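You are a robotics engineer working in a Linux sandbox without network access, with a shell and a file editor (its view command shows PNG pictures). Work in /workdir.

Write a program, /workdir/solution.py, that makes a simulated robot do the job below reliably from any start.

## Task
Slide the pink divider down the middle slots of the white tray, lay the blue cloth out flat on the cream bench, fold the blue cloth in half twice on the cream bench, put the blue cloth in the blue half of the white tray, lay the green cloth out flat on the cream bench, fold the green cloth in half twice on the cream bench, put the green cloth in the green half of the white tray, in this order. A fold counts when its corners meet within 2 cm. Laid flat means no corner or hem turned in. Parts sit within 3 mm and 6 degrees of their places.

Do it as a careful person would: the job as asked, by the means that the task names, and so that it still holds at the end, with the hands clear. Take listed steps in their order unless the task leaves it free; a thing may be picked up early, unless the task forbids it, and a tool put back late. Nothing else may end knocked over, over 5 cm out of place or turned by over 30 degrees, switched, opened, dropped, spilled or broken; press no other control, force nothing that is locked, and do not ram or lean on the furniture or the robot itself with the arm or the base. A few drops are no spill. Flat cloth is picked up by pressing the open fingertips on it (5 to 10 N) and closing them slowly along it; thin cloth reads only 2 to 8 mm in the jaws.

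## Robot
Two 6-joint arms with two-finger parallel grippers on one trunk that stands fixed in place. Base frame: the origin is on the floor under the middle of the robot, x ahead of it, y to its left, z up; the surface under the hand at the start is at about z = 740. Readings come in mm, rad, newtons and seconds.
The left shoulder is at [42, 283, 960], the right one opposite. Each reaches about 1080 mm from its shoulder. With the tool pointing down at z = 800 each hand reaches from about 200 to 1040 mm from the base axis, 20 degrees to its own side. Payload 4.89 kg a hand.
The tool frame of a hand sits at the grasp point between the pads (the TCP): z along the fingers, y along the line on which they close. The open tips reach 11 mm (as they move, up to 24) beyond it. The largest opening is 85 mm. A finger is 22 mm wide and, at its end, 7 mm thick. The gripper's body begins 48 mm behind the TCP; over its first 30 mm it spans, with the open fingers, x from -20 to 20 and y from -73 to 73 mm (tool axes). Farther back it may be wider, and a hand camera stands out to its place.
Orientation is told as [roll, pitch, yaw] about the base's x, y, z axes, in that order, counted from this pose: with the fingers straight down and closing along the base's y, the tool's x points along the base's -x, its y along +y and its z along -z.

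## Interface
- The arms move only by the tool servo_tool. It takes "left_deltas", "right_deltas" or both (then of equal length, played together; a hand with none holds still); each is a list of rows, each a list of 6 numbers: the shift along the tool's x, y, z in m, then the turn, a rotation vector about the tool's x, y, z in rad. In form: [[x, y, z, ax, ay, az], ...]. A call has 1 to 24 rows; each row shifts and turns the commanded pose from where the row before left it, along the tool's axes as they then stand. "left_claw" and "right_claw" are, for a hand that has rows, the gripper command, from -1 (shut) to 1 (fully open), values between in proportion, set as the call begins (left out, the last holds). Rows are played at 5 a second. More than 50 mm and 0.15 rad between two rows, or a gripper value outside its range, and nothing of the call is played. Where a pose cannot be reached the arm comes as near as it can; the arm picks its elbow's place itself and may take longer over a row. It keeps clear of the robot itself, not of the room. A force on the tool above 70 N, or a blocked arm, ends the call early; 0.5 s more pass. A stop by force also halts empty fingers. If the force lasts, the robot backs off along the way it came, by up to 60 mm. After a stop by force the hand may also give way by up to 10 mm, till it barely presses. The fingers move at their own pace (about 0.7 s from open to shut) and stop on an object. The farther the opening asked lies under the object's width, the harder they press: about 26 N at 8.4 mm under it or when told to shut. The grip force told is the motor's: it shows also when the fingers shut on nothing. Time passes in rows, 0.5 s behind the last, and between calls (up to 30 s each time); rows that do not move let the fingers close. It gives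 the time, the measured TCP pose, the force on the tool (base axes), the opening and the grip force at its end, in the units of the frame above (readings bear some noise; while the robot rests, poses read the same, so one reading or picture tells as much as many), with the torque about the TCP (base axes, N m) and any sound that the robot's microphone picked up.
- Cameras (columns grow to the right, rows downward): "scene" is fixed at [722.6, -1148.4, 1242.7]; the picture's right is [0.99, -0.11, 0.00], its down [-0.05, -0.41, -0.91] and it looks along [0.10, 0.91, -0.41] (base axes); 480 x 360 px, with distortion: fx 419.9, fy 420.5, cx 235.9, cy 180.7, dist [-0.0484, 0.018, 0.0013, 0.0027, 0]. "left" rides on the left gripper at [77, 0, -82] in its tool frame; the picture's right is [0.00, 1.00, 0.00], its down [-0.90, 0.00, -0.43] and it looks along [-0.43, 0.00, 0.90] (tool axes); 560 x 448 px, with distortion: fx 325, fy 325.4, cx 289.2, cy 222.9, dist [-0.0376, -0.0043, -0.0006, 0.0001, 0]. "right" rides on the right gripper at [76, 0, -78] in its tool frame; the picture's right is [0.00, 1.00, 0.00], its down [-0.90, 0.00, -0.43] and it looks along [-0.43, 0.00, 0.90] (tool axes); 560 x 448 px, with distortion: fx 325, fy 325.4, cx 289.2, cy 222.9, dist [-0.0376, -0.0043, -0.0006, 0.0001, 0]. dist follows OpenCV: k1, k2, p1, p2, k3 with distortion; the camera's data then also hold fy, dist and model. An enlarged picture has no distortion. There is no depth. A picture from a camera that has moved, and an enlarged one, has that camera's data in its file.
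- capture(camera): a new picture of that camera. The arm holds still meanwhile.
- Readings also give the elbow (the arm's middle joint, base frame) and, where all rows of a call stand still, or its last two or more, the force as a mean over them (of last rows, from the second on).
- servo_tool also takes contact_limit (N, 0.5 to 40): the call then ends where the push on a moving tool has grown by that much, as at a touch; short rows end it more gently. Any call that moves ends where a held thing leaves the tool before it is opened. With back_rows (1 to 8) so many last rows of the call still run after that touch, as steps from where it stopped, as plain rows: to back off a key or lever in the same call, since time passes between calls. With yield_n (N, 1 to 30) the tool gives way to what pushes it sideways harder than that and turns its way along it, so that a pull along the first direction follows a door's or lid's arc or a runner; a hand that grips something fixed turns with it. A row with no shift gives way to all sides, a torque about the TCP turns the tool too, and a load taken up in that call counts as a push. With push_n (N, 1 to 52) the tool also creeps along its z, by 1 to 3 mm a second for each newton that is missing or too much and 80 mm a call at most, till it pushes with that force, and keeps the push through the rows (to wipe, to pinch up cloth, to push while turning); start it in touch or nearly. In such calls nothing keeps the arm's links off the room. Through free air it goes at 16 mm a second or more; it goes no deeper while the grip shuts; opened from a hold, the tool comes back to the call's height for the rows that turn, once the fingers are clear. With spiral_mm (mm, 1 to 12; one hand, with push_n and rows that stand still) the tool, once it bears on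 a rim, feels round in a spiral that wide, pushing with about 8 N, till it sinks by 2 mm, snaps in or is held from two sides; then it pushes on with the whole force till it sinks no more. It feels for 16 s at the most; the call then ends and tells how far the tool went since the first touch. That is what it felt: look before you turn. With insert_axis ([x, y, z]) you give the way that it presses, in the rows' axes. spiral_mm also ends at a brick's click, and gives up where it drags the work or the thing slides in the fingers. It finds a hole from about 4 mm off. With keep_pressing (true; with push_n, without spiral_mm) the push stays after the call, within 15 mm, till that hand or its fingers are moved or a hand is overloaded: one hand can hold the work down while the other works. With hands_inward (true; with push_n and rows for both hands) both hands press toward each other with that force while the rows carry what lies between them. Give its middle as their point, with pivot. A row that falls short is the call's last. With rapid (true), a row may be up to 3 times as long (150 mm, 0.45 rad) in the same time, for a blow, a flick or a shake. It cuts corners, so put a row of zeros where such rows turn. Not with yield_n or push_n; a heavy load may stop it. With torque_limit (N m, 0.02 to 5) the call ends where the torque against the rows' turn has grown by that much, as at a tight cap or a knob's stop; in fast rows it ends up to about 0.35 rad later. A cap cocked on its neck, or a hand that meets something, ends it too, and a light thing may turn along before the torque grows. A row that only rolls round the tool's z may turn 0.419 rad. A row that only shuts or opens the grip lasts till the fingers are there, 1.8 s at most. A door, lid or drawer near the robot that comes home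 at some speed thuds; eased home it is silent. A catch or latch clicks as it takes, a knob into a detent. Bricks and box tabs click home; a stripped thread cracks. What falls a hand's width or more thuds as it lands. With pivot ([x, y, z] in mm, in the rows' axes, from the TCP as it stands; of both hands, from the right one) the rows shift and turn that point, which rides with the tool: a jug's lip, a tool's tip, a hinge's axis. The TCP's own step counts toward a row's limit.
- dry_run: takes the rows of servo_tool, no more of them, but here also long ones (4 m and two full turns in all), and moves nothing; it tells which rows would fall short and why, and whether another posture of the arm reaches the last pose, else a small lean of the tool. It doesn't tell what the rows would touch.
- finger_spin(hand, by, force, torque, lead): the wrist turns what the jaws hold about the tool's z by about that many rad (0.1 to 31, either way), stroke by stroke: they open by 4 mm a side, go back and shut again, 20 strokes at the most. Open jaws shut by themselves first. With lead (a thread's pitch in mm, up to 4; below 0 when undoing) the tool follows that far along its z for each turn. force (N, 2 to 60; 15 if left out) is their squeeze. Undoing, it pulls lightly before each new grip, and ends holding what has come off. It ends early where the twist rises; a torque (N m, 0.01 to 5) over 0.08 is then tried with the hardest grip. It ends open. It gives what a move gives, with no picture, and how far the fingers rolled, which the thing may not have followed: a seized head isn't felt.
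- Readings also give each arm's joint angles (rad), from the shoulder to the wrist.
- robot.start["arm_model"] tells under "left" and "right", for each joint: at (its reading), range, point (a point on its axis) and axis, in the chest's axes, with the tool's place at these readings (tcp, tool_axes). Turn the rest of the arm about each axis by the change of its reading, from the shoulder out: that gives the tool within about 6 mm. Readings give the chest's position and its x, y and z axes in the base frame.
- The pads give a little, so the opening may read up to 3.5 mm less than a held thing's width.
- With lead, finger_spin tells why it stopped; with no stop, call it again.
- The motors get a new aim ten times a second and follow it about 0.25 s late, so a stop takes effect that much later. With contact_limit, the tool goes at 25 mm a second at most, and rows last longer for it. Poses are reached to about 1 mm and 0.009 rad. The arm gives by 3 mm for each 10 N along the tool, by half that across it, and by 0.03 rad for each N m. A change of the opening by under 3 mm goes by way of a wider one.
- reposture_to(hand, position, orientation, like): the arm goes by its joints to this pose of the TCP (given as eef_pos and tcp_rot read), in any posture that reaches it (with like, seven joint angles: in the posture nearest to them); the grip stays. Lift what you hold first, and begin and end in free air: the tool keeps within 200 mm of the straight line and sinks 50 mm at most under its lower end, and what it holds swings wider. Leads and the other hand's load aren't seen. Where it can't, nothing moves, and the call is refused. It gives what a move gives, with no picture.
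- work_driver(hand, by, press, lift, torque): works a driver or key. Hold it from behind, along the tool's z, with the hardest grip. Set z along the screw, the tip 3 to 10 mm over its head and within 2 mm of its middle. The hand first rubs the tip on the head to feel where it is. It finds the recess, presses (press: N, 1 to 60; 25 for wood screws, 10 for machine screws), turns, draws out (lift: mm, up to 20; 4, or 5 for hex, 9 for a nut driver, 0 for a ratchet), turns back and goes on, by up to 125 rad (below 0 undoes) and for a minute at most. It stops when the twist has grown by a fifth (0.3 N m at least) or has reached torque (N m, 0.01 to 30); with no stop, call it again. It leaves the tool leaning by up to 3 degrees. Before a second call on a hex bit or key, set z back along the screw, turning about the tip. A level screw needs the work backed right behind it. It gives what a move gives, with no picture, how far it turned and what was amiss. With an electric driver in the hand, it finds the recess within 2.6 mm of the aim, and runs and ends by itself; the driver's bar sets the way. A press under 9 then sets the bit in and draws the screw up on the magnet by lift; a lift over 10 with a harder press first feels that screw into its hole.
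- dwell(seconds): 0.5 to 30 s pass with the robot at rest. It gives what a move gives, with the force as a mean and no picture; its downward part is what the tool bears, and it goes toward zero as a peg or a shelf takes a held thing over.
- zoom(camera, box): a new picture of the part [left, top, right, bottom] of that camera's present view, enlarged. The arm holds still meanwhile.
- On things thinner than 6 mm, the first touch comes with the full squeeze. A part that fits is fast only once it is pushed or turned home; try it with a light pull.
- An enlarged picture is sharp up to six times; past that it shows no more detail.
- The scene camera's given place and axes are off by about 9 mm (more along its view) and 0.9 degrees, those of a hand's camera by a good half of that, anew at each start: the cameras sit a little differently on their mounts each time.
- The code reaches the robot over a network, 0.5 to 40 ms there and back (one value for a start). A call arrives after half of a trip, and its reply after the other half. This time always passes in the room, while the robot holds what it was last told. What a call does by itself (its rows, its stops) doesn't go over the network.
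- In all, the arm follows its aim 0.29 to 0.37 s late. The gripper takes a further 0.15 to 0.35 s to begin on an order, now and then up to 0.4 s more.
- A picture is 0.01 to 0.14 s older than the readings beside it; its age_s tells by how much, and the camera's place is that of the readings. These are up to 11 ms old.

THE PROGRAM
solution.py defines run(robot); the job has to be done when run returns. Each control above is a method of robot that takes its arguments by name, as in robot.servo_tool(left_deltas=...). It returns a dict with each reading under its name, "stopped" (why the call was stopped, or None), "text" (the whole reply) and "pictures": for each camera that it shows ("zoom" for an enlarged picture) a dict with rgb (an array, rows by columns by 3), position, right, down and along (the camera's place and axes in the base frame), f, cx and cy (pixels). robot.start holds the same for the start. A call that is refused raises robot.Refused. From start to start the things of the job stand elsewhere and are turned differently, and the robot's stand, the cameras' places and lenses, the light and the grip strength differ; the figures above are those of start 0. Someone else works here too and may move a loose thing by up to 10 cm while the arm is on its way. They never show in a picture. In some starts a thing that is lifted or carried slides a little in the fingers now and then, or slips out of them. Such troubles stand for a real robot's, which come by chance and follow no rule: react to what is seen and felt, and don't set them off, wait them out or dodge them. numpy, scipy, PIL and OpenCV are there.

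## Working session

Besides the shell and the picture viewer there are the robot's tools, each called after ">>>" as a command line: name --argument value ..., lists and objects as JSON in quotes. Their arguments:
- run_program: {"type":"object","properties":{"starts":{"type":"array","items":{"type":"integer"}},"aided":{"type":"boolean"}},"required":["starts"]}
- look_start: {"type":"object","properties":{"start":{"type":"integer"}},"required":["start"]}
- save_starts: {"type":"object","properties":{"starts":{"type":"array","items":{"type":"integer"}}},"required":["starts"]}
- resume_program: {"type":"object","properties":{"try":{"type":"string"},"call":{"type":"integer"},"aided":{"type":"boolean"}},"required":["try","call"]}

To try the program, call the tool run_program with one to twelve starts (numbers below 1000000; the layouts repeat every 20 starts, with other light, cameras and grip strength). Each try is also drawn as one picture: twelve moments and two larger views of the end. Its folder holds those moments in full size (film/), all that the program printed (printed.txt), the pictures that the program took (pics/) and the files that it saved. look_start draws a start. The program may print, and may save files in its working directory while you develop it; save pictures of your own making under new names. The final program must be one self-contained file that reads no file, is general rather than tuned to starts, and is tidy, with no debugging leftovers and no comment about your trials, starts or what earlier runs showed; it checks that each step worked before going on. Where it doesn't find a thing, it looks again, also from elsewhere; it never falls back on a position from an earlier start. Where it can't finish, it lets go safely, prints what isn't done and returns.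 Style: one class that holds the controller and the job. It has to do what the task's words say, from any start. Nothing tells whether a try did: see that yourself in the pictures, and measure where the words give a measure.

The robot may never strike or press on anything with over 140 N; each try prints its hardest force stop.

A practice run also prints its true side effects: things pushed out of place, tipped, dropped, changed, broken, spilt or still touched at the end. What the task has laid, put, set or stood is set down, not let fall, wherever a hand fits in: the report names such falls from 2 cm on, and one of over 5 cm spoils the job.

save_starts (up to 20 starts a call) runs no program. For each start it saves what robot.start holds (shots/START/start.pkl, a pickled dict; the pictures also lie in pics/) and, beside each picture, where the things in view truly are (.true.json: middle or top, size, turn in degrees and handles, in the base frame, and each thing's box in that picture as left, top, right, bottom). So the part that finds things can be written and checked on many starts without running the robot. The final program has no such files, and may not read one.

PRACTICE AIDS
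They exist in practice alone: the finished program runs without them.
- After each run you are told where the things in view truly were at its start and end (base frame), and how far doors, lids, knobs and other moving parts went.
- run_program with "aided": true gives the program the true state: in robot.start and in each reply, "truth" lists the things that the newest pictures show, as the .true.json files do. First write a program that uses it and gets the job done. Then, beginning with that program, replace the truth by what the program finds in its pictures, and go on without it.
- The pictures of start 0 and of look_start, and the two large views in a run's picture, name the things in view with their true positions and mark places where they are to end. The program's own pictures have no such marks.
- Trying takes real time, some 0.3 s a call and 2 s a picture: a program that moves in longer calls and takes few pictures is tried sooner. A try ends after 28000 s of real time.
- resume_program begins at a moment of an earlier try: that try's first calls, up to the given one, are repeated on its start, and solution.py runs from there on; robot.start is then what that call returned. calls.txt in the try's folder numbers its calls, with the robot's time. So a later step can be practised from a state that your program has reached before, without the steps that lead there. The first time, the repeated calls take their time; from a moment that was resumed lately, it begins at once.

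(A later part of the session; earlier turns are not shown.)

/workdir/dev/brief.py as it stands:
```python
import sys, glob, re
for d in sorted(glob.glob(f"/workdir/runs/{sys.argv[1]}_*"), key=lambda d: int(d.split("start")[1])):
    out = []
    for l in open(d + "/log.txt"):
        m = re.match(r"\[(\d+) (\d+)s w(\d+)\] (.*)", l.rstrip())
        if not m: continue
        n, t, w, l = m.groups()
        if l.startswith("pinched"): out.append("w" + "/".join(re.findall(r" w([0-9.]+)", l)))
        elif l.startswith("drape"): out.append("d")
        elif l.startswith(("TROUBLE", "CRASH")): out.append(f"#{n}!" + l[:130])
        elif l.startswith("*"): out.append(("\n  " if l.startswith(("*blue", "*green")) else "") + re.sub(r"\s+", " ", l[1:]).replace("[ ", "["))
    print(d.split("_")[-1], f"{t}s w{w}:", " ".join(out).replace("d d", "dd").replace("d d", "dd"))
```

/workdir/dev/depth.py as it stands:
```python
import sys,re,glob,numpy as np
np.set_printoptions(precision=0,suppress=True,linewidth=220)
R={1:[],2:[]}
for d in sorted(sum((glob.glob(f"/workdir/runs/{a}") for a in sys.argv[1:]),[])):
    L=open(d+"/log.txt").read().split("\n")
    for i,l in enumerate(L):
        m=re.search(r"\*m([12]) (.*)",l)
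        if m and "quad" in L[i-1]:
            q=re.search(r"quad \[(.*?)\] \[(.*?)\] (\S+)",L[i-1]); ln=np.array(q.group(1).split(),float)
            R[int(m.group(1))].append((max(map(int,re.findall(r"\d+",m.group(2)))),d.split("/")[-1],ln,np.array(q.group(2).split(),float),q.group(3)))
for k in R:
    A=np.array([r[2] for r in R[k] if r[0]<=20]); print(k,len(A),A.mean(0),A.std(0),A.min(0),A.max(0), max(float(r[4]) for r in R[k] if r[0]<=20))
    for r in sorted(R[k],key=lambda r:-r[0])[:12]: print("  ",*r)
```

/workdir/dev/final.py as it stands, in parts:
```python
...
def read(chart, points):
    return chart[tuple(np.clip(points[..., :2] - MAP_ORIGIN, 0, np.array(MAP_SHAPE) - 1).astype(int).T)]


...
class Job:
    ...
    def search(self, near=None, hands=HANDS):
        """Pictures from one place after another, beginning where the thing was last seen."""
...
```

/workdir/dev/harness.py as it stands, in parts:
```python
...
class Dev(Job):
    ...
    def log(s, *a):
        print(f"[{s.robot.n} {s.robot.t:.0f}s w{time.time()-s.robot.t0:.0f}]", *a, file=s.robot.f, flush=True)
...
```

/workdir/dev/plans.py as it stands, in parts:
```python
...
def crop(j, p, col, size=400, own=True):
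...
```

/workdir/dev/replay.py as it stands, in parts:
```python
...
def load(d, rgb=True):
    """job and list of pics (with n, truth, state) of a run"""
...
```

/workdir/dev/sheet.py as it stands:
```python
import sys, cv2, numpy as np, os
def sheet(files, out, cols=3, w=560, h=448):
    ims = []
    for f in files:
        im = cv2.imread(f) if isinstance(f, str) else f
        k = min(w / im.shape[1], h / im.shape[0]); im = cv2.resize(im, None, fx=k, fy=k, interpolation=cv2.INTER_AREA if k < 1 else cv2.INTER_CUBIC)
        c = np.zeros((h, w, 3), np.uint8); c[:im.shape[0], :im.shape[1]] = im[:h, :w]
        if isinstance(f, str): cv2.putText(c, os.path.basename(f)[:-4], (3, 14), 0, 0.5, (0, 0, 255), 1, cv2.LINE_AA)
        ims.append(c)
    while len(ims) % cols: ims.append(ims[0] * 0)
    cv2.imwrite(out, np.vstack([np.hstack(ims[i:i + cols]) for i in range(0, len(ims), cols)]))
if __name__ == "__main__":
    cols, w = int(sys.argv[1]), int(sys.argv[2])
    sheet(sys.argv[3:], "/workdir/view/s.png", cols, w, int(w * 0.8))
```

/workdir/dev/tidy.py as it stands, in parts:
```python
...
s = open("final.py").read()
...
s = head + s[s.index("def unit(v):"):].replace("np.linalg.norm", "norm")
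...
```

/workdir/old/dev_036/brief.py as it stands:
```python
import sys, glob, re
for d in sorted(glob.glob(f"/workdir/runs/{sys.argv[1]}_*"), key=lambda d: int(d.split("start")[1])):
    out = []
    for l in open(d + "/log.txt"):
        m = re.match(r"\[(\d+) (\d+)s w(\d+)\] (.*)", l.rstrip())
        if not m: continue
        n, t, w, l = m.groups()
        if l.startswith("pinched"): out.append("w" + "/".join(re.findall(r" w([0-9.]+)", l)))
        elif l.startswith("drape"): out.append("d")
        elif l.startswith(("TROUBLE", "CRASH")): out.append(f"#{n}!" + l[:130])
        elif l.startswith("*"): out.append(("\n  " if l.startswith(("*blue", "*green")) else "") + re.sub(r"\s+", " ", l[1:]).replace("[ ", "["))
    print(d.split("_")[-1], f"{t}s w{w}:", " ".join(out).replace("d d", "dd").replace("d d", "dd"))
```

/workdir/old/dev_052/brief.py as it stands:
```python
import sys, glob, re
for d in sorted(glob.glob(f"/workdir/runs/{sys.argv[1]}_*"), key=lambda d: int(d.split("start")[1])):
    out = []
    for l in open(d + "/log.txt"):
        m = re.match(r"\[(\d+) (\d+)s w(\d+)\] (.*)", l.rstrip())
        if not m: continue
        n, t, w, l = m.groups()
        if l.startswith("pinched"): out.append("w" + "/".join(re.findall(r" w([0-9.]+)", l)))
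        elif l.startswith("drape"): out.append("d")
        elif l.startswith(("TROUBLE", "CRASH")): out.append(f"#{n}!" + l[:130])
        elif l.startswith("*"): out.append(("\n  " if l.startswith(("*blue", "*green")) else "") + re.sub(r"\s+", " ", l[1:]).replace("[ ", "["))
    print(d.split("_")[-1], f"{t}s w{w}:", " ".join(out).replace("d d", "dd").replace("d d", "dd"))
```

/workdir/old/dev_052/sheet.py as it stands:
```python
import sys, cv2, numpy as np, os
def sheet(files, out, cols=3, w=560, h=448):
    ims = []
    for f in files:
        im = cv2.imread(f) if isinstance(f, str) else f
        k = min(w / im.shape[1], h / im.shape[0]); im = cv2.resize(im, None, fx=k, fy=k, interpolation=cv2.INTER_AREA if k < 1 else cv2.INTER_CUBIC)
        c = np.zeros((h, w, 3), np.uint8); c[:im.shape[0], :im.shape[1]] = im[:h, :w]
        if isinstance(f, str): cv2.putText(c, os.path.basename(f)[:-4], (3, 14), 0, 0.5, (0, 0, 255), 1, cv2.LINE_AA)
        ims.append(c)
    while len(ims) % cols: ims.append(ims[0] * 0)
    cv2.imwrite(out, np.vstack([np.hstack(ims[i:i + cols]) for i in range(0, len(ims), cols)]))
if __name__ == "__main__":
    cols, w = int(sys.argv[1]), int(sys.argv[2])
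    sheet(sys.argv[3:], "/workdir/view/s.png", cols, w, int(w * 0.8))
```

>>> run_program --starts '[224,225,226,227,228,229,230,231,232,233,234,235]' --aided true

```text
start 224: the program ran to its end; ended at 685 s after 459 calls; force stops 0; side effects: none; picture: runs/059_start224/film.png
truly, at the start (base frame, mm): pink divider middle [907.0, -119.0, 769.0], turned -115.0 degrees; blue cloth middle [591.0, 192.0, 758.0], its own corners [[541.0, 290.0, 742.0], [538.0, 196.0, 741.0], [584.0, 94.0, 741.0], [669.0, 233.0, 742.0]], 31% lying open; cream bench top [768.0, -76.0, 740.0], turned -90.0 degrees; blue half of the white tray top [582.0, -386.0, 743.0], turned -90.0 degrees; green cloth middle [808.0, 245.0, 755.0], its own corners [[793.0, 214.0, 745.0], [809.0, 119.0, 741.0], [855.0, 172.0, 741.0], [855.0, 357.0, 741.0]], 37% lying open; green half of the white tray top [774.0, -386.0, 743.0], turned -90.0 degrees; white cloth tray middle [678.0, -386.0, 758.0], turned -90.0 degrees; wooden stand middle [907.0, -119.0, 749.0], turned -115.0 degrees
truly, at the end (base frame, mm): pink divider middle [678.0, -383.0, 769.0], turned -90.0 degrees; blue cloth middle [578.0, -379.0, 750.0], its own corners [[521.0, -311.0, 767.0], [525.0, -335.0, 755.0], [521.0, -314.0, 745.0], [518.0, -318.0, 765.0]], 26% lying open; cream bench top [768.0, -76.0, 740.0], turned -90.0 degrees; blue half of the white tray top [582.0, -384.0, 743.0], turned -90.0 degrees; green cloth middle [771.0, -380.0, 747.0], its own corners [[708.0, -316.0, 745.0], [710.0, -316.0, 748.0], [707.0, -313.0, 746.0], [707.0, -316.0, 746.0]], 27% lying open; green half of the white tray top [774.0, -384.0, 743.0], turned -90.0 degrees; white cloth tray middle [678.0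, -384.0, 758.0], turned -90.0 degrees; orange club t-shirt middle [671.0, 648.0, 785.0], its own corners (two of the hem, then the upper outer ends) [[630.0, 577.0, 742.0], [656.0, 616.0, 741.0], [789.0, 590.0, 745.0], [702.0, 583.0, 744.0]], the middle of its top edge [697.0, 646.0, 841.0], 14% lying open

start 225: the program ran to its end; ended at 599 s after 411 calls; force stops 0; side effects: none; picture: runs/059_start225/film.png
truly, at the start (base frame, mm): pink divider middle [869.0, -150.0, 769.0], turned -118.0 degrees; blue cloth middle [591.0, 192.0, 758.0], its own corners [[541.0, 289.0, 742.0], [538.0, 195.0, 741.0], [585.0, 93.0, 741.0], [669.0, 233.0, 742.0]], 31% lying open; cream bench top [768.0, -76.0, 740.0], turned -90.0 degrees; blue half of the white tray top [582.0, -386.0, 743.0], turned -90.0 degrees; green cloth middle [808.0, 244.0, 755.0], its own corners [[793.0, 214.0, 745.0], [809.0, 119.0, 741.0], [855.0, 172.0, 741.0], [855.0, 356.0, 741.0]], 37% lying open; green half of the white tray top [774.0, -386.0, 743.0], turned -90.0 degrees; white cloth tray middle [678.0, -386.0, 758.0], turned -90.0 degrees; wooden stand middle [869.0, -150.0, 749.0], turned -118.0 degrees; orange club t-shirt middle [671.0, 648.0, 785.0], its own corners (two of the hem, then the upper outer ends) [[630.0, 577.0, 742.0], [657.0, 615.0, 741.0], [790.0, 589.0, 745.0], [702.0, 582.0, 744.0]], the middle of its top edge [697.0, 645.0, 841.0], 14% lying open
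truly, at the end (base frame, mm): pink divider middle [678.0, -384.0, 769.0], turned -90.0 degrees; blue cloth middle [577.0, -381.0, 747.0], its own corners [[511.0, -315.0, 746.0], [513.0, -320.0, 749.0], [518.0, -312.0, 747.0], [516.0, -315.0, 746.0]], 27% lying open; cream bench top [768.0, -76.0, 740.0], turned -90.0 degrees; blue half of the white tray top [582.0, -384.0, 743.0], turned -90.0 degrees; green cloth middle [772.0, -381.0, 746.0], its own corners [[706.0, -316.0, 748.0], [711.0, -316.0, 746.0], [706.0, -317.0, 745.0], [709.0, -323.0, 748.0]], 27% lying open; green half of the white tray top [774.0, -384.0, 743.0], turned -90.0 degrees; white cloth tray middle [678.0, -384.0, 758.0], turned -90.0 degrees; orange club t-shirt middle [671.0, 648.0, 785.0], its own corners (two of the hem, then the upper outer ends) [[630.0, 577.0, 742.0], [657.0, 615.0, 741.0], [790.0, 589.0, 745.0], [702.0, 582.0, 744.0]], the middle of its top edge [697.0, 645.0, 841.0], 14% lying open

start 226: the program ran to its end; ended at 607 s after 389 calls; force stops 0; side effects: none; picture: runs/059_start226/film.png
truly, at the start (base frame, mm): pink divider middle [834.0, 20.0, 769.0], turned -71.0 degrees; blue cloth middle [591.0, 192.0, 758.0], its own corners [[541.0, 289.0, 742.0], [538.0, 195.0, 741.0], [585.0, 93.0, 741.0], [669.0, 233.0, 742.0]], 31% lying open; cream bench top [768.0, -76.0, 740.0], turned -90.0 degrees; blue half of the white tray top [582.0, -386.0, 743.0], turned -90.0 degrees; green cloth middle [808.0, 244.0, 755.0], its own corners [[793.0, 214.0, 745.0], [809.0, 119.0, 741.0], [855.0, 172.0, 741.0], [855.0, 356.0, 741.0]], 37% lying open; green half of the white tray top [774.0, -386.0, 743.0], turned -90.0 degrees;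 white cloth tray middle [678.0, -386.0, 758.0], turned -90.0 degrees; wooden stand middle [834.0, 20.0, 749.0], turned -71.0 degrees
truly, at the end (base frame, mm): pink divider middle [679.0, -387.0, 769.0], turned -90.0 degrees; blue cloth middle [581.0, -386.0, 746.0], its own corners [[515.0, -326.0, 747.0], [518.0, -317.0, 746.0], [518.0, -318.0, 746.0], [521.0, -323.0, 745.0]], 27% lying open; cream bench top [768.0, -76.0, 740.0], turned -90.0 degrees; blue half of the white tray top [583.0, -387.0, 743.0], turned -90.0 degrees; green cloth middle [772.0, -382.0, 747.0], its own corners [[706.0, -317.0, 748.0], [707.0, -318.0, 745.0], [706.0, -319.0, 745.0], [709.0, -325.0, 749.0]], 27% lying open; green half of the white tray top [775.0, -386.0, 743.0], turned -90.0 degrees; white cloth tray middle [679.0, -386.0, 758.0], turned -90.0 degrees; orange club t-shirt middle [671.0, 648.0, 785.0], its own corners (two of the hem, then the upper outer ends) [[630.0, 577.0, 742.0], [657.0, 615.0, 741.0], [790.0, 589.0, 745.0], [702.0, 582.0, 744.0]], the middle of its top edge [697.0, 645.0, 841.0], 14% lying open

start 227: the program ran to its end; ended at 636 s after 407 calls; force stops 0; side effects: none; picture: runs/059_start227/film.png
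truly, at the start (base frame, mm): pink divider middle [902.0, -150.0, 769.0], turned -94.0 degrees; blue cloth middle [591.0, 192.0, 758.0], its own corners [[541.0, 289.0, 742.0], [538.0, 195.0, 741.0], [585.0, 93.0, 741.0], [669.0, 233.0, 742.0]], 31% lying open; cream bench top [768.0, -76.0, 740.0], turned -90.0 degrees; blue half of the white tray top [582.0, -386.0, 743.0], turned -90.0 degrees; green cloth middle [808.0, 244.0, 755.0], its own corners [[793.0, 214.0, 745.0], [809.0, 119.0, 741.0], [855.0, 172.0, 741.0], [855.0, 356.0, 741.0]], 37% lying open; green half of the white tray top [774.0, -386.0, 743.0], turned -90.0 degrees; white cloth tray middle [678.0, -386.0, 758.0], turned -90.0 degrees
truly, at the end (base frame, mm): pink divider middle [677.0, -386.0, 769.0], turned -90.0 degrees; blue cloth middle [577.0, -383.0, 747.0], its own corners [[513.0, -316.0, 747.0], [512.0, -319.0, 746.0], [510.0, -321.0, 745.0], [513.0, -322.0, 748.0]], 27% lying open; cream bench top [768.0, -76.0, 740.0], turned -90.0 degrees; blue half of the white tray top [581.0, -385.0, 743.0], turned -90.0 degrees; green cloth middle [771.0, -389.0, 747.0], its own corners [[709.0, -320.0, 745.0], [712.0, -327.0, 745.0], [705.0, -324.0, 750.0], [711.0, -321.0, 746.0]], 26% lying open; green half of the white tray top [773.0, -385.0, 743.0], turned -90.0 degrees; white cloth tray middle [677.0, -385.0, 758.0], turned -90.0 degrees; orange club t-shirt middle [671.0, 648.0, 785.0], its own corners (two of the hem, then the upper outer ends) [[630.0, 577.0, 742.0], [657.0, 615.0, 741.0], [790.0, 589.0, 745.0], [702.0, 582.0, 744.0]], the middle of its top edge [697.0, 645.0, 841.0], 14% lying open

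start 228: the program ran to its end; ended at 631 s after 414 calls; force stops 0; side effects: none; picture: runs/059_start228/film.png
truly, at the start (base frame, mm): pink divider middle [887.0, -18.0, 769.0], turned -70.0 degrees; blue cloth middle [591.0, 192.0, 758.0], its own corners [[541.0, 289.0, 742.0], [538.0, 195.0, 741.0], [585.0, 93.0, 741.0], [669.0, 233.0, 742.0]], 31% lying open; cream bench top [768.0, -76.0, 740.0], turned -90.0 degrees; blue half of the white tray top [582.0, -386.0, 743.0], turned -90.0 degrees; green cloth middle [808.0, 244.0, 755.0], its own corners [[793.0, 214.0, 745.0], [809.0, 119.0, 741.0], [855.0, 172.0, 741.0], [855.0, 356.0, 741.0]], 37% lying open; green half of the white tray top [774.0, -386.0, 743.0], turned -90.0 degrees; white cloth tray middle [678.0, -386.0, 758.0], turned -90.0 degrees; wooden stand middle [887.0, -18.0, 749.0], turned -70.0 degrees
truly, at the end (base frame, mm): pink divider middle [678.0, -387.0, 769.0], turned -90.0 degrees; blue cloth middle [577.0, -378.0, 747.0], its own corners [[514.0, -313.0, 752.0], [519.0, -310.0, 751.0], [517.0, -309.0, 745.0], [516.0, -319.0, 752.0]], 26% lying open; cream bench top [768.0, -76.0, 740.0], turned -90.0 degrees; blue half of the white tray top [582.0, -386.0, 743.0], turned -90.0 degrees; green cloth middle [772.0, -382.0, 747.0], its own corners [[711.0, -315.0, 746.0], [711.0, -320.0, 745.0], [705.0, -320.0, 751.0], [711.0, -315.0, 747.0]], 27% lying open; green half of the white tray top [774.0, -386.0, 743.0], turned -90.0 degrees; white cloth tray middle [678.0, -386.0, 758.0], turned -90.0 degrees; orange club t-shirt middle [671.0, 648.0, 785.0], its own corners (two of the hem, then the upper outer ends) [[630.0, 577.0, 742.0], [657.0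, 615.0, 741.0], [790.0, 589.0, 745.0], [702.0, 582.0, 744.0]], the middle of its top edge [697.0, 645.0, 841.0], 14% lying open

start 229: the program ran to its end; ended at 780 s after 521 calls; force stops 0; side effects: none; picture: runs/059_start229/film.png
truly, at the start (base frame, mm): pink divider middle [888.0, -93.0, 769.0], turned -53.0 degrees; blue cloth middle [591.0, 192.0, 758.0], its own corners [[541.0, 289.0, 742.0], [538.0, 195.0, 741.0], [585.0, 93.0, 741.0], [669.0, 233.0, 742.0]], 31% lying open; cream bench top [768.0, -76.0, 740.0], turned -90.0 degrees; blue half of the white tray top [582.0, -386.0, 743.0], turned -90.0 degrees; green cloth middle [808.0, 244.0, 755.0], its own corners [[793.0, 214.0, 745.0], [809.0, 119.0, 741.0], [855.0, 172.0, 741.0], [855.0, 356.0, 741.0]], 37% lying open; green half of the white tray top [774.0, -386.0, 743.0], turned -90.0 degrees; white cloth tray middle [678.0, -386.0, 758.0], turned -90.0 degrees; wooden stand middle [888.0, -93.0, 749.0], turned -53.0 degrees
truly, at the end (base frame, mm): pink divider middle [678.0, -385.0, 769.0], turned -90.0 degrees; blue cloth middle [576.0, -387.0, 747.0], its own corners [[512.0, -326.0, 747.0], [516.0, -318.0, 746.0], [518.0, -317.0, 745.0], [516.0, -322.0, 745.0]], 27% lying open; cream bench top [768.0, -76.0, 740.0], turned -90.0 degrees; blue half of the white tray top [582.0, -385.0, 743.0], turned -90.0 degrees; green cloth middle [775.0, -383.0, 747.0], its own corners [[701.0, -327.0, 745.0], [724.0, -315.0, 752.0], [715.0, -315.0, 746.0], [716.0, -317.0, 745.0]], 27% lying open; green half of the white tray top [774.0, -385.0, 743.0], turned -90.0 degrees; white cloth tray middle [678.0, -385.0, 758.0], turned -90.0 degrees; orange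 club t-shirt middle [671.0, 648.0, 785.0], its own corners (two of the hem, then the upper outer ends) [[630.0, 577.0, 742.0], [657.0, 615.0, 741.0], [790.0, 589.0, 745.0], [702.0, 582.0, 744.0]], the middle of its top edge [697.0, 645.0, 841.0], 14% lying open

start 230: the program ran to its end; ended at 626 s after 408 calls; force stops 0; side effects: none; picture: runs/059_start230/film.png
truly, at the start (base frame, mm): pink divider middle [883.0, 18.0, 769.0], turned -77.0 degrees; blue cloth middle [591.0, 192.0, 758.0], its own corners [[541.0, 289.0, 742.0], [538.0, 195.0, 741.0], [585.0, 93.0, 741.0], [669.0, 233.0, 742.0]], 31% lying open; cream bench top [768.0, -76.0, 740.0], turned -90.0 degrees; blue half of the white tray top [582.0, -386.0, 743.0], turned -90.0 degrees; green cloth middle [808.0, 244.0, 755.0], its own corners [[793.0, 214.0, 745.0], [809.0, 119.0, 741.0], [855.0, 172.0, 741.0], [855.0, 356.0, 741.0]], 37% lying open; green half of the white tray top [774.0, -386.0, 743.0], turned -90.0 degrees; white cloth tray middle [678.0, -386.0, 758.0], turned -90.0 degrees; wooden stand middle [883.0, 18.0, 749.0], turned -77.0 degrees
truly, at the end (base frame, mm): pink divider middle [678.0, -385.0, 769.0], turned -90.0 degrees; blue cloth middle [575.0, -382.0, 747.0], its own corners [[516.0, -315.0, 747.0], [512.0, -316.0, 746.0], [512.0, -316.0, 745.0], [515.0, -320.0, 748.0]], 27% lying open; cream bench top [768.0, -76.0, 740.0], turned -90.0 degrees; blue half of the white tray top [582.0, -385.0, 743.0], turned -90.0 degrees; green cloth middle [771.0, -383.0, 747.0], its own corners [[707.0, -315.0, 746.0], [711.0, -316.0, 745.0], [706.0, -325.0, 751.0], [711.0, -316.0, 747.0]], 27% lying open; green half of the white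 tray top [774.0, -385.0, 743.0], turned -90.0 degrees; white cloth tray middle [678.0, -385.0, 758.0], turned -90.0 degrees; orange club t-shirt middle [671.0, 648.0, 785.0], its own corners (two of the hem, then the upper outer ends) [[630.0, 577.0, 742.0], [657.0, 615.0, 741.0], [790.0, 589.0, 745.0], [702.0, 582.0, 744.0]], the middle of its top edge [697.0, 645.0, 841.0], 14% lying open

start 231: the program ran to its end; ended at 605 s after 407 calls; force stops 0; side effects: none; picture: runs/059_start231/film.png
truly, at the start (base frame, mm): pink divider middle [896.0, -152.0, 769.0], turned -107.0 degrees; blue cloth middle [591.0, 192.0, 758.0], its own corners [[541.0, 289.0, 742.0], [538.0, 195.0, 741.0], [585.0, 93.0, 741.0], [669.0, 233.0, 742.0]], 31% lying open; cream bench top [768.0, -76.0, 740.0], turned -90.0 degrees; blue half of the white tray top [582.0, -386.0, 743.0], turned -90.0 degrees; green cloth middle [808.0, 244.0, 755.0], its own corners [[793.0, 214.0, 745.0], [809.0, 119.0, 741.0], [855.0, 172.0, 741.0], [855.0, 356.0, 741.0]], 37% lying open; green half of the white tray top [774.0, -386.0, 743.0], turned -90.0 degrees; white cloth tray middle [678.0, -386.0, 758.0], turned -90.0 degrees
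truly, at the end (base frame, mm): pink divider middle [678.0, -385.0, 769.0], turned -90.0 degrees; blue cloth middle [578.0, -384.0, 747.0], its own corners [[514.0, -317.0, 747.0], [516.0, -317.0, 746.0], [514.0, -317.0, 745.0], [515.0, -326.0, 748.0]], 27% lying open; cream bench top [768.0, -76.0, 740.0], turned -90.0 degrees; blue half of the white tray top [582.0, -384.0, 743.0], turned -90.0 degrees; green cloth middle [772.0, -381.0, 747.0], its own corners [[716.0, -313.0, 745.0], [714.0, -318.0, 745.0], [705.0, -318.0, 751.0], [715.0, -312.0, 746.0]], 26% lying open; green half of the white tray top [774.0, -384.0, 743.0], turned -90.0 degrees; white cloth tray middle [678.0, -384.0, 758.0], turned -90.0 degrees; orange club t-shirt middle [671.0, 648.0, 785.0], its own corners (two of the hem, then the upper outer ends) [[630.0, 577.0, 742.0], [657.0, 615.0, 741.0], [790.0, 589.0, 745.0], [702.0, 582.0, 744.0]], the middle of its top edge [697.0, 645.0, 841.0], 14% lying open

start 232: the program ran to its end; ended at 616 s after 406 calls; force stops 0; side effects: none; picture: runs/059_start232/film.png
truly, at the start (base frame, mm): pink divider middle [897.0, -123.0, 769.0], turned -71.0 degrees; blue cloth middle [591.0, 192.0, 758.0], its own corners [[541.0, 289.0, 742.0], [538.0, 195.0, 741.0], [585.0, 93.0, 741.0], [669.0, 233.0, 742.0]], 31% lying open; cream bench top [768.0, -76.0, 740.0], turned -90.0 degrees; blue half of the white tray top [582.0, -386.0, 743.0], turned -90.0 degrees; green cloth middle [808.0, 244.0, 755.0], its own corners [[793.0, 214.0, 745.0], [809.0, 119.0, 741.0], [855.0, 172.0, 741.0], [855.0, 356.0, 741.0]], 37% lying open; green half of the white tray top [774.0, -386.0, 743.0], turned -90.0 degrees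; white cloth tray middle [678.0, -386.0, 758.0], turned -90.0 degrees; wooden stand middle [897.0, -123.0, 749.0], turned -71.0 degrees
truly, at the end (base frame, mm): pink divider middle [678.0, -385.0, 769.0], turned -90.0 degrees; blue cloth middle [575.0, -383.0, 747.0], its own corners [[511.0, -317.0, 747.0], [511.0, -319.0, 746.0], [514.0, -314.0, 745.0], [511.0, -326.0, 748.0]], 26% lying open; cream bench top [768.0, -76.0, 740.0], turned -90.0 degrees; blue half of the white tray top [582.0, -385.0, 743.0], turned -90.0 degrees; green cloth middle [770.0, -381.0, 747.0], its own corners [[711.0, -313.0, 745.0], [709.0, -316.0, 745.0], [705.0, -318.0, 751.0], [713.0, -314.0, 746.0]], 26% lying open; green half of the white tray top [774.0, -385.0, 743.0], turned -90.0 degrees; white cloth tray middle [678.0, -385.0, 758.0], turned -90.0 degrees; orange club t-shirt middle [671.0, 648.0, 785.0], its own corners (two of the hem, then the upper outer ends) [[630.0, 577.0, 742.0], [657.0, 615.0, 741.0], [790.0, 589.0, 745.0], [702.0, 582.0, 744.0]], the middle of its top edge [697.0, 645.0, 841.0], 14% lying open

start 233: the program ran to its end; ended at 617 s after 408 calls; force stops 0; side effects: none; picture: runs/059_start233/film.png
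truly, at the start (base frame, mm): pink divider middle [865.0, -55.0, 769.0], turned -103.0 degrees; blue cloth middle [591.0, 192.0, 758.0], its own corners [[541.0, 289.0, 742.0], [538.0, 195.0, 741.0], [585.0, 93.0, 741.0], [669.0, 233.0, 742.0]], 31% lying open; cream bench top [768.0, -76.0, 740.0], turned -90.0 degrees; blue half of the white tray top [582.0, -386.0, 743.0], turned -90.0 degrees; green cloth middle [808.0, 244.0, 755.0], its own corners [[793.0, 214.0, 745.0], [809.0, 119.0, 741.0], [855.0, 172.0, 741.0], [855.0, 356.0, 741.0]], 37% lying open; green half of the white tray top [774.0, -386.0, 743.0], turned -90.0 degrees; white cloth tray middle [678.0, -386.0, 758.0], turned -90.0 degrees; wooden stand middle [865.0, -55.0, 749.0], turned -103.0 degrees
truly, at the end (base frame, mm): pink divider middle [678.0, -385.0, 769.0], turned -90.0 degrees; blue cloth middle [579.0, -383.0, 747.0], its own corners [[513.0, -317.0, 751.0], [517.0, -316.0, 750.0], [517.0, -317.0, 745.0], [514.0, -326.0, 750.0]], 27% lying open; cream bench top [768.0, -76.0, 740.0], turned -90.0 degrees; blue half of the white tray top [582.0, -385.0, 743.0], turned -90.0 degrees; green cloth middle [771.0, -377.0, 746.0], its own corners [[711.0, -308.0, 745.0], [711.0, -316.0, 745.0], [704.0, -315.0, 749.0], [710.0, -311.0, 746.0]], 27% lying open; green half of the white tray top [774.0, -384.0, 743.0], turned -90.0 degrees; white cloth tray middle [678.0, -384.0, 758.0], turned -90.0 degrees; orange club t-shirt middle [671.0, 648.0, 785.0], its own corners (two of the hem, then the upper outer ends) [[630.0, 577.0, 742.0], [657.0, 615.0, 741.0], [790.0, 589.0, 745.0], [702.0, 582.0, 744.0]], the middle of its top edge [697.0, 645.0, 841.0], 14% lying open

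start 234: the program ran to its end; ended at 693 s after 444 calls; force stops 0; side effects: none; picture: runs/059_start234/film.png
truly, at the start (base frame, mm): pink divider middle [899.0, -42.0, 769.0], turned -65.0 degrees; blue cloth middle [591.0, 192.0, 758.0], its own corners [[541.0, 290.0, 742.0], [538.0, 196.0, 741.0], [584.0, 94.0, 741.0], [669.0, 233.0, 742.0]], 31% lying open; cream bench top [768.0, -76.0, 740.0], turned -90.0 degrees; blue half of the white tray top [582.0, -386.0, 743.0], turned -90.0 degrees; green cloth middle [808.0, 245.0, 755.0], its own corners [[793.0, 214.0, 745.0], [809.0, 119.0, 741.0], [855.0, 172.0, 741.0], [855.0, 357.0, 741.0]], 37% lying open; green half of the white tray top [774.0, -386.0, 743.0], turned -90.0 degrees; white cloth tray middle [678.0, -386.0, 758.0], turned -90.0 degrees
truly, at the end (base frame, mm): pink divider middle [678.0, -383.0, 769.0], turned -90.0 degrees; blue cloth middle [578.0, -382.0, 747.0], its own corners [[512.0, -315.0, 751.0], [515.0, -317.0, 750.0], [515.0, -322.0, 745.0], [515.0, -321.0, 751.0]], 27% lying open; cream bench top [768.0, -76.0, 740.0], turned -90.0 degrees; blue half of the white tray top [582.0, -384.0, 743.0], turned -90.0 degrees; green cloth middle [770.0, -379.0, 747.0], its own corners [[704.0, -313.0, 748.0], [706.0, -315.0, 746.0], [705.0, -315.0, 745.0], [705.0, -320.0, 748.0]], 26% lying open; green half of the white tray top [774.0, -384.0, 743.0], turned -90.0 degrees; white cloth tray middle [678.0, -384.0, 758.0], turned -90.0 degrees; orange club t-shirt middle [671.0, 648.0, 785.0], its own corners (two of the hem, then the upper outer ends) [[630.0, 577.0, 742.0], [656.0, 616.0, 741.0], [789.0, 590.0, 745.0], [702.0, 583.0, 744.0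]], the middle of its top edge [697.0, 646.0, 841.0], 14% lying open

start 235: the program ran to its end; ended at 549 s after 369 calls; force stops 0; side effects: none; picture: runs/059_start235/film.png
truly, at the start (base frame, mm): pink divider middle [904.0, -150.0, 769.0], turned -108.0 degrees; blue cloth middle [591.0, 192.0, 758.0], its own corners [[541.0, 290.0, 742.0], [538.0, 196.0, 741.0], [584.0, 94.0, 741.0], [669.0, 233.0, 742.0]], 31% lying open; cream bench top [768.0, -76.0, 740.0], turned -90.0 degrees; blue half of the white tray top [582.0, -386.0, 743.0], turned -90.0 degrees; green cloth middle [808.0, 245.0, 755.0], its own corners [[793.0, 214.0, 745.0], [809.0, 119.0, 741.0], [855.0, 172.0, 741.0], [855.0, 357.0, 741.0]], 37% lying open; green half of the white tray top [774.0, -386.0, 743.0], turned -90.0 degrees; white cloth tray middle [678.0, -386.0, 758.0], turned -90.0 degrees; wooden stand middle [904.0, -150.0, 749.0], turned -108.0 degrees; orange club t-shirt middle [671.0, 648.0, 785.0], its own corners (two of the hem, then the upper outer ends) [[630.0, 577.0, 742.0], [656.0, 616.0, 741.0], [789.0, 590.0, 745.0], [702.0, 583.0, 744.0]], the middle of its top edge [697.0, 646.0, 841.0], 14% lying open
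truly, at the end (base frame, mm): pink divider middle [678.0, -387.0, 769.0], turned -90.0 degrees; blue cloth middle [575.0, -387.0, 747.0], its own corners [[511.0, -321.0, 747.0], [514.0, -316.0, 746.0], [511.0, -319.0, 746.0], [517.0, -324.0, 745.0]], 27% lying open; cream bench top [768.0, -76.0, 740.0], turned -90.0 degrees; blue half of the white tray top [582.0, -386.0, 743.0], turned -90.0 degrees; green cloth middle [771.0, -386.0, 746.0], its own corners [[707.0, -318.0, 745.0], [708.0, -323.0, 745.0], [708.0, -323.0, 750.0], [710.0, -319.0, 747.0]], 26% lying open; green half of the white tray top [774.0, -386.0, 743.0], turned -90.0 degrees; white cloth tray middle [678.0, -386.0, 758.0], turned -90.0 degrees; orange club t-shirt middle [671.0, 648.0, 785.0], its own corners (two of the hem, then the upper outer ends) [[630.0, 577.0, 742.0], [656.0, 616.0, 741.0], [789.0, 590.0, 745.0], [702.0, 583.0, 744.0]], the middle of its top edge [697.0, 646.0, 841.0], 14% lying open
```

```bash
cd /workdir/dev; python3 brief.py 059 | sed 's/seen 1.0 0 //'; cat > tops.py <<'E'
import re,glob,sys
for d in sorted(glob.glob(f"/workdir/runs/{sys.argv[1]}_*")):
    L=open(d+"/log.txt").read().split("\n"); z=None; o=[]
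    for l in L:
        m=re.search(r"TRUE look .*\]\] (\S+) (\S+)",l)
        if m: z=int(float(m.group(2))-740)
        m=re.search(r"\*m2 (\d+)",l)
        if m and int(m.group(1))<100: o.append(z)
    print(d[-3:],*o,end=" | ")
E
python3 tops.py 059; python3 depth.py '059_*' | grep -v "^  "; python3 trays.py '059_*' 8 220
```

```text
start224 682s w1272: take 
  blue dddd open 0.99 w1.8/1.4 m1 [4 28] w1.9/2.1 m2 25 m2 27 w3.1 m2 27 True 
  green dddd open 1.0 w1.6/1.7 m1 [2 5] w2.1/2.1 m2 6 m2 6 w3.4 m2 5 True
start225 597s w1147: take 
  blue ddd open 1.0 w1.7/1.3 m1 [7 7] w2.2/2.0 m2 9 m2 9 w2.5 m2 10 True 
  green ddd open 1.0 w1.5/1.7 m1 [5 5] w1.9/2.1 m2 9 m2 8 w3.1 m2 8 True
start226 604s w1106: take 
  blue dd open 0.99 w1.8/1.5 m1 [4 5] w2.5/2.1 m2 10 m2 9 w3.4 m2 10 True 
  green ddd open 0.98 w1.7/1.6 m1 [7 2] w2.1/2.0 m2 8 m2 9 w3.3 m2 9 True
start227 633s w1204: take 
  blue dddd open 1.0 w1.7/1.3 m1 [1 17] w1.9/1.8 m2 7 m2 7 w3.2 m2 6 True 
  green dd open 0.99 w1.6/1.7 m1 [7 8] w1.9/1.9 m2 13 m2 12 w3.4 m2 9 True
start228 628s w1206: take 
  blue dddd open 0.98 w1.6/1.6 m1 [6 16] w1.9/2.2 m2 10 m2 10 w3.1 m2 12 True 
  green dd open 0.97 w1.8/1.8 m1 [6 6] w2.2/2.1 m2 14 m2 12 w3.5 m2 9 True
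start229 777s w1550: take 
  blue dd open 0.99 w1.7/1.8 m1 [1 4] w1.9/2.0 m2 9 m2 10 w3.7 m2 11 True 
  green dddd shake shake ddd open 0.98 w1.8/1.6 m1 [9 6] w2.0/2.0 m2 11 m2 21 w3.4 m2 27 True
start230 623s w1195: take 
  blue dddd open 1.0 w1.7/1.5 m1 [0 23] w1.9/2.1 m2 7 m2 7 w3.1 m2 6 True 
  green dd open 0.98 w1.8/1.5 m1 [5 4] w2.3/2.1 m2 9 m2 8 w3.3 m2 12 True
start231 603s w1144: take 
  blue dddd open 1.0 w1.4/1.5 m1 [5 18] w1.9/2.0 m2 8 m2 9 w3.3 m2 10 True 
  green dd open 1.0 w1.8/1.7 m1 [6 8] w2.2/2.3 m2 12 m2 13 w3.1 m2 13 True
start232 613s w1163: take 
  blue dddd open 1.0 w1.6/1.7 m1 [3 27] w1.8/1.9 m2 6 m2 6 w3.0 m2 13 True 
  green dd open 1.0 w1.5/1.6 m1 [3 9] w2.2/2.2 m2 9 m2 9 w3.1 m2 10 True
start233 614s w1245: take 
  blue dddd open 1.0 w1.4/1.6 m1 [5 12] w2.1/1.9 m2 9 m2 9 w3.0 m2 11 True 
  green dd open 0.99 w1.5/1.8 m1 [4 9] w2.0/2.2 m2 11 m2 9 w3.3 m2 11 True
start234 690s w1321: take 
  blue dddd open 1.0 w1.4/1.5 m1 [7 16] w2.1/2.2 m2 11 m2 11 w3.3 m2 10 True 
  green ddd open 1.0 w1.8/1.4 m1 [3 2] w2.2/2.1 m2 7 m2 7 w3.3 m2 7 True
start235 546s w946: take 
  blue dd open 0.99 w1.6/1.7 m1 [2 8] w2.0/2.0 m2 15 m2 14 w3.4 m2 9 True 
  green dd open 0.99 w1.7/1.9 m1 [7 5] w1.8/2.0 m2 11 m2 11 w3.0 m2 7 True
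224 28 21 32 15 14 18 | 225 27 13 19 15 13 18 | 226 18 12 19 13 12 18 | 227 18 14 21 16 11 18 | 228 18 13 21 23 19 23 | 229 26 12 26 27 16 22 | 230 19 13 20 18 14 25 | 231 15 14 19 34 20 25 | 232 16 15 20 28 21 28 | 233 16 15 21 22 18 18 | 234 19 14 18 14 12 19 | 235 18 13 17 15 13 18 | 1 21 [278. 271. 134. 134.] [3. 2. 1. 1.] [274. 266. 131. 132.] [284. 275. 137. 136.] 6.9
2 45 [139. 138. 138. 135.] [2. 2. 2. 2.] [136. 135. 134. 130.] [142. 144. 142. 138.] 5.7
```

View /workdir/view/s.png

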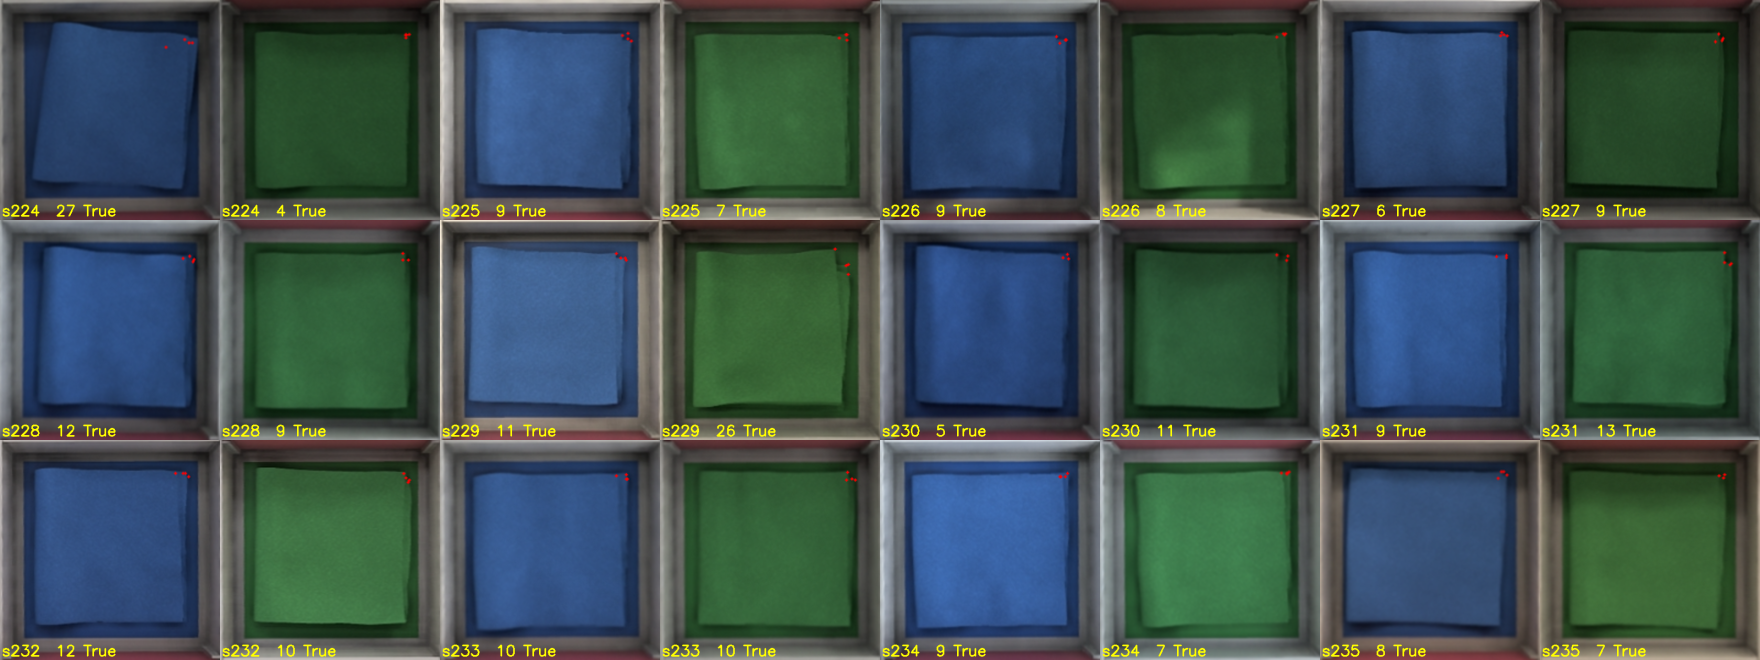

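```bash
cd /workdir/dev; awk '/\*green/{exit} /TRUE/{print}' ../runs/059_start224/log.txt | tail -10 | head -7 | cut -c1-112; echo; grep TRUE ../runs/059_start229/log.txt | tail -9 | cut -c1-112;  python3 - <<'E'
import sys,re; sys.path.insert(0,'/workdir/dev')
from replay import *
from sheet import sheet
from plans import crop
ims=[]
for r,col,sl in (("059_start229","green",slice(-5,None)),):
    d="/workdir/runs/"+r; j,pics=load(d); P={p["n"]:p for p in pics}
    for n in re.findall(r"\[(\d+) .*TRUE look",open(d+"/log.txt").read())[sl]: ims.append(crop(j,P[int(n)],col,200 if ims else 320))
sheet(ims,"/workdir/view/s.png",5,340,340)
E
```

```text
[154 223s w322]   TRUE look [[435, 136, 732], [446, -133, 723], [705, -140, 744], [702, 132, 741]] 0.98 747.0 [2
[164 241s w355]   TRUE  [[693, 133, 768], [688, -120, 760], [714, -141, 745], [702, 132, 741]] 0.51 774.0 [253.2
[168 247s w364]   TRUE look [[701, 136, 741], [698, -121, 755], [713, -141, 743], [702, 132, 741]] 0.52 755.0 [2
[177 262s w386]   TRUE look [[435, 65, 736], [691, 52, 755], [713, 65, 743], [438, 67, 737]] 0.52 755.0 [257.   
[187 278s w421]   TRUE  [[712, 62, 770], [700, 52, 751], [717, 66, 741], [710, 63, 768]] 0.24 770.0 [24.6 24.2 2
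[193 286s w433]   TRUE look [[725, 60, 759], [702, 54, 752], [718, 66, 741], [720, 61, 761]] 0.25 768.0 [24.8 22
[220 320s w492]   TRUE look [[729, 57, 760], [704, 53, 752], [722, 64, 741], [720, 58, 761]] 0.27 761.0 [26.6 23

[432 644s w1207]   TRUE  [[707, 137, 741], [691, 127, 766], [702, -126, 774], [711, -131, 748]] 0.51 774.0 [ 31.
[438 652s w1221]   TRUE look [[707, 137, 741], [699, 133, 742], [713, -126, 753], [711, -130, 749]] 0.52 757.0 [
[447 666s w1251]   TRUE look [[438, 69, 731], [442, 59, 734], [701, 62, 751], [705, 61, 748]] 0.5 757.0 [ 11.2 2
[457 682s w1307]   TRUE  [[702, 67, 771], [701, 57, 768], [712, 66, 749], [714, 65, 746]] 0.26 773.0 [10.5 23.7 
[463 690s w1321]   TRUE look [[712, 69, 746], [715, 58, 746], [713, 67, 742], [714, 65, 741]] 0.27 767.0 [11.4 1
[490 721s w1399]   TRUE look [[710, 71, 743], [719, 52, 746], [717, 62, 742], [718, 60, 741]] 0.27 756.0 [21.2 1
[500 742s w1463]   TRUE look [[435, -72, 739], [427, -50, 740], [428, -60, 737], [428, -59, 733]] 0.27 757.0 [23
[514 768s w1538]   TRUE  [[700, -338, 769], [724, -335, 778], [716, -335, 775], [718, -333, 772]] 0.24 779.0 [25
[520 777s w1550]   TRUE look [[701, -327, 745], [724, -315, 752], [715, -315, 746], [716, -317, 745]] 0.27 762.0
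```

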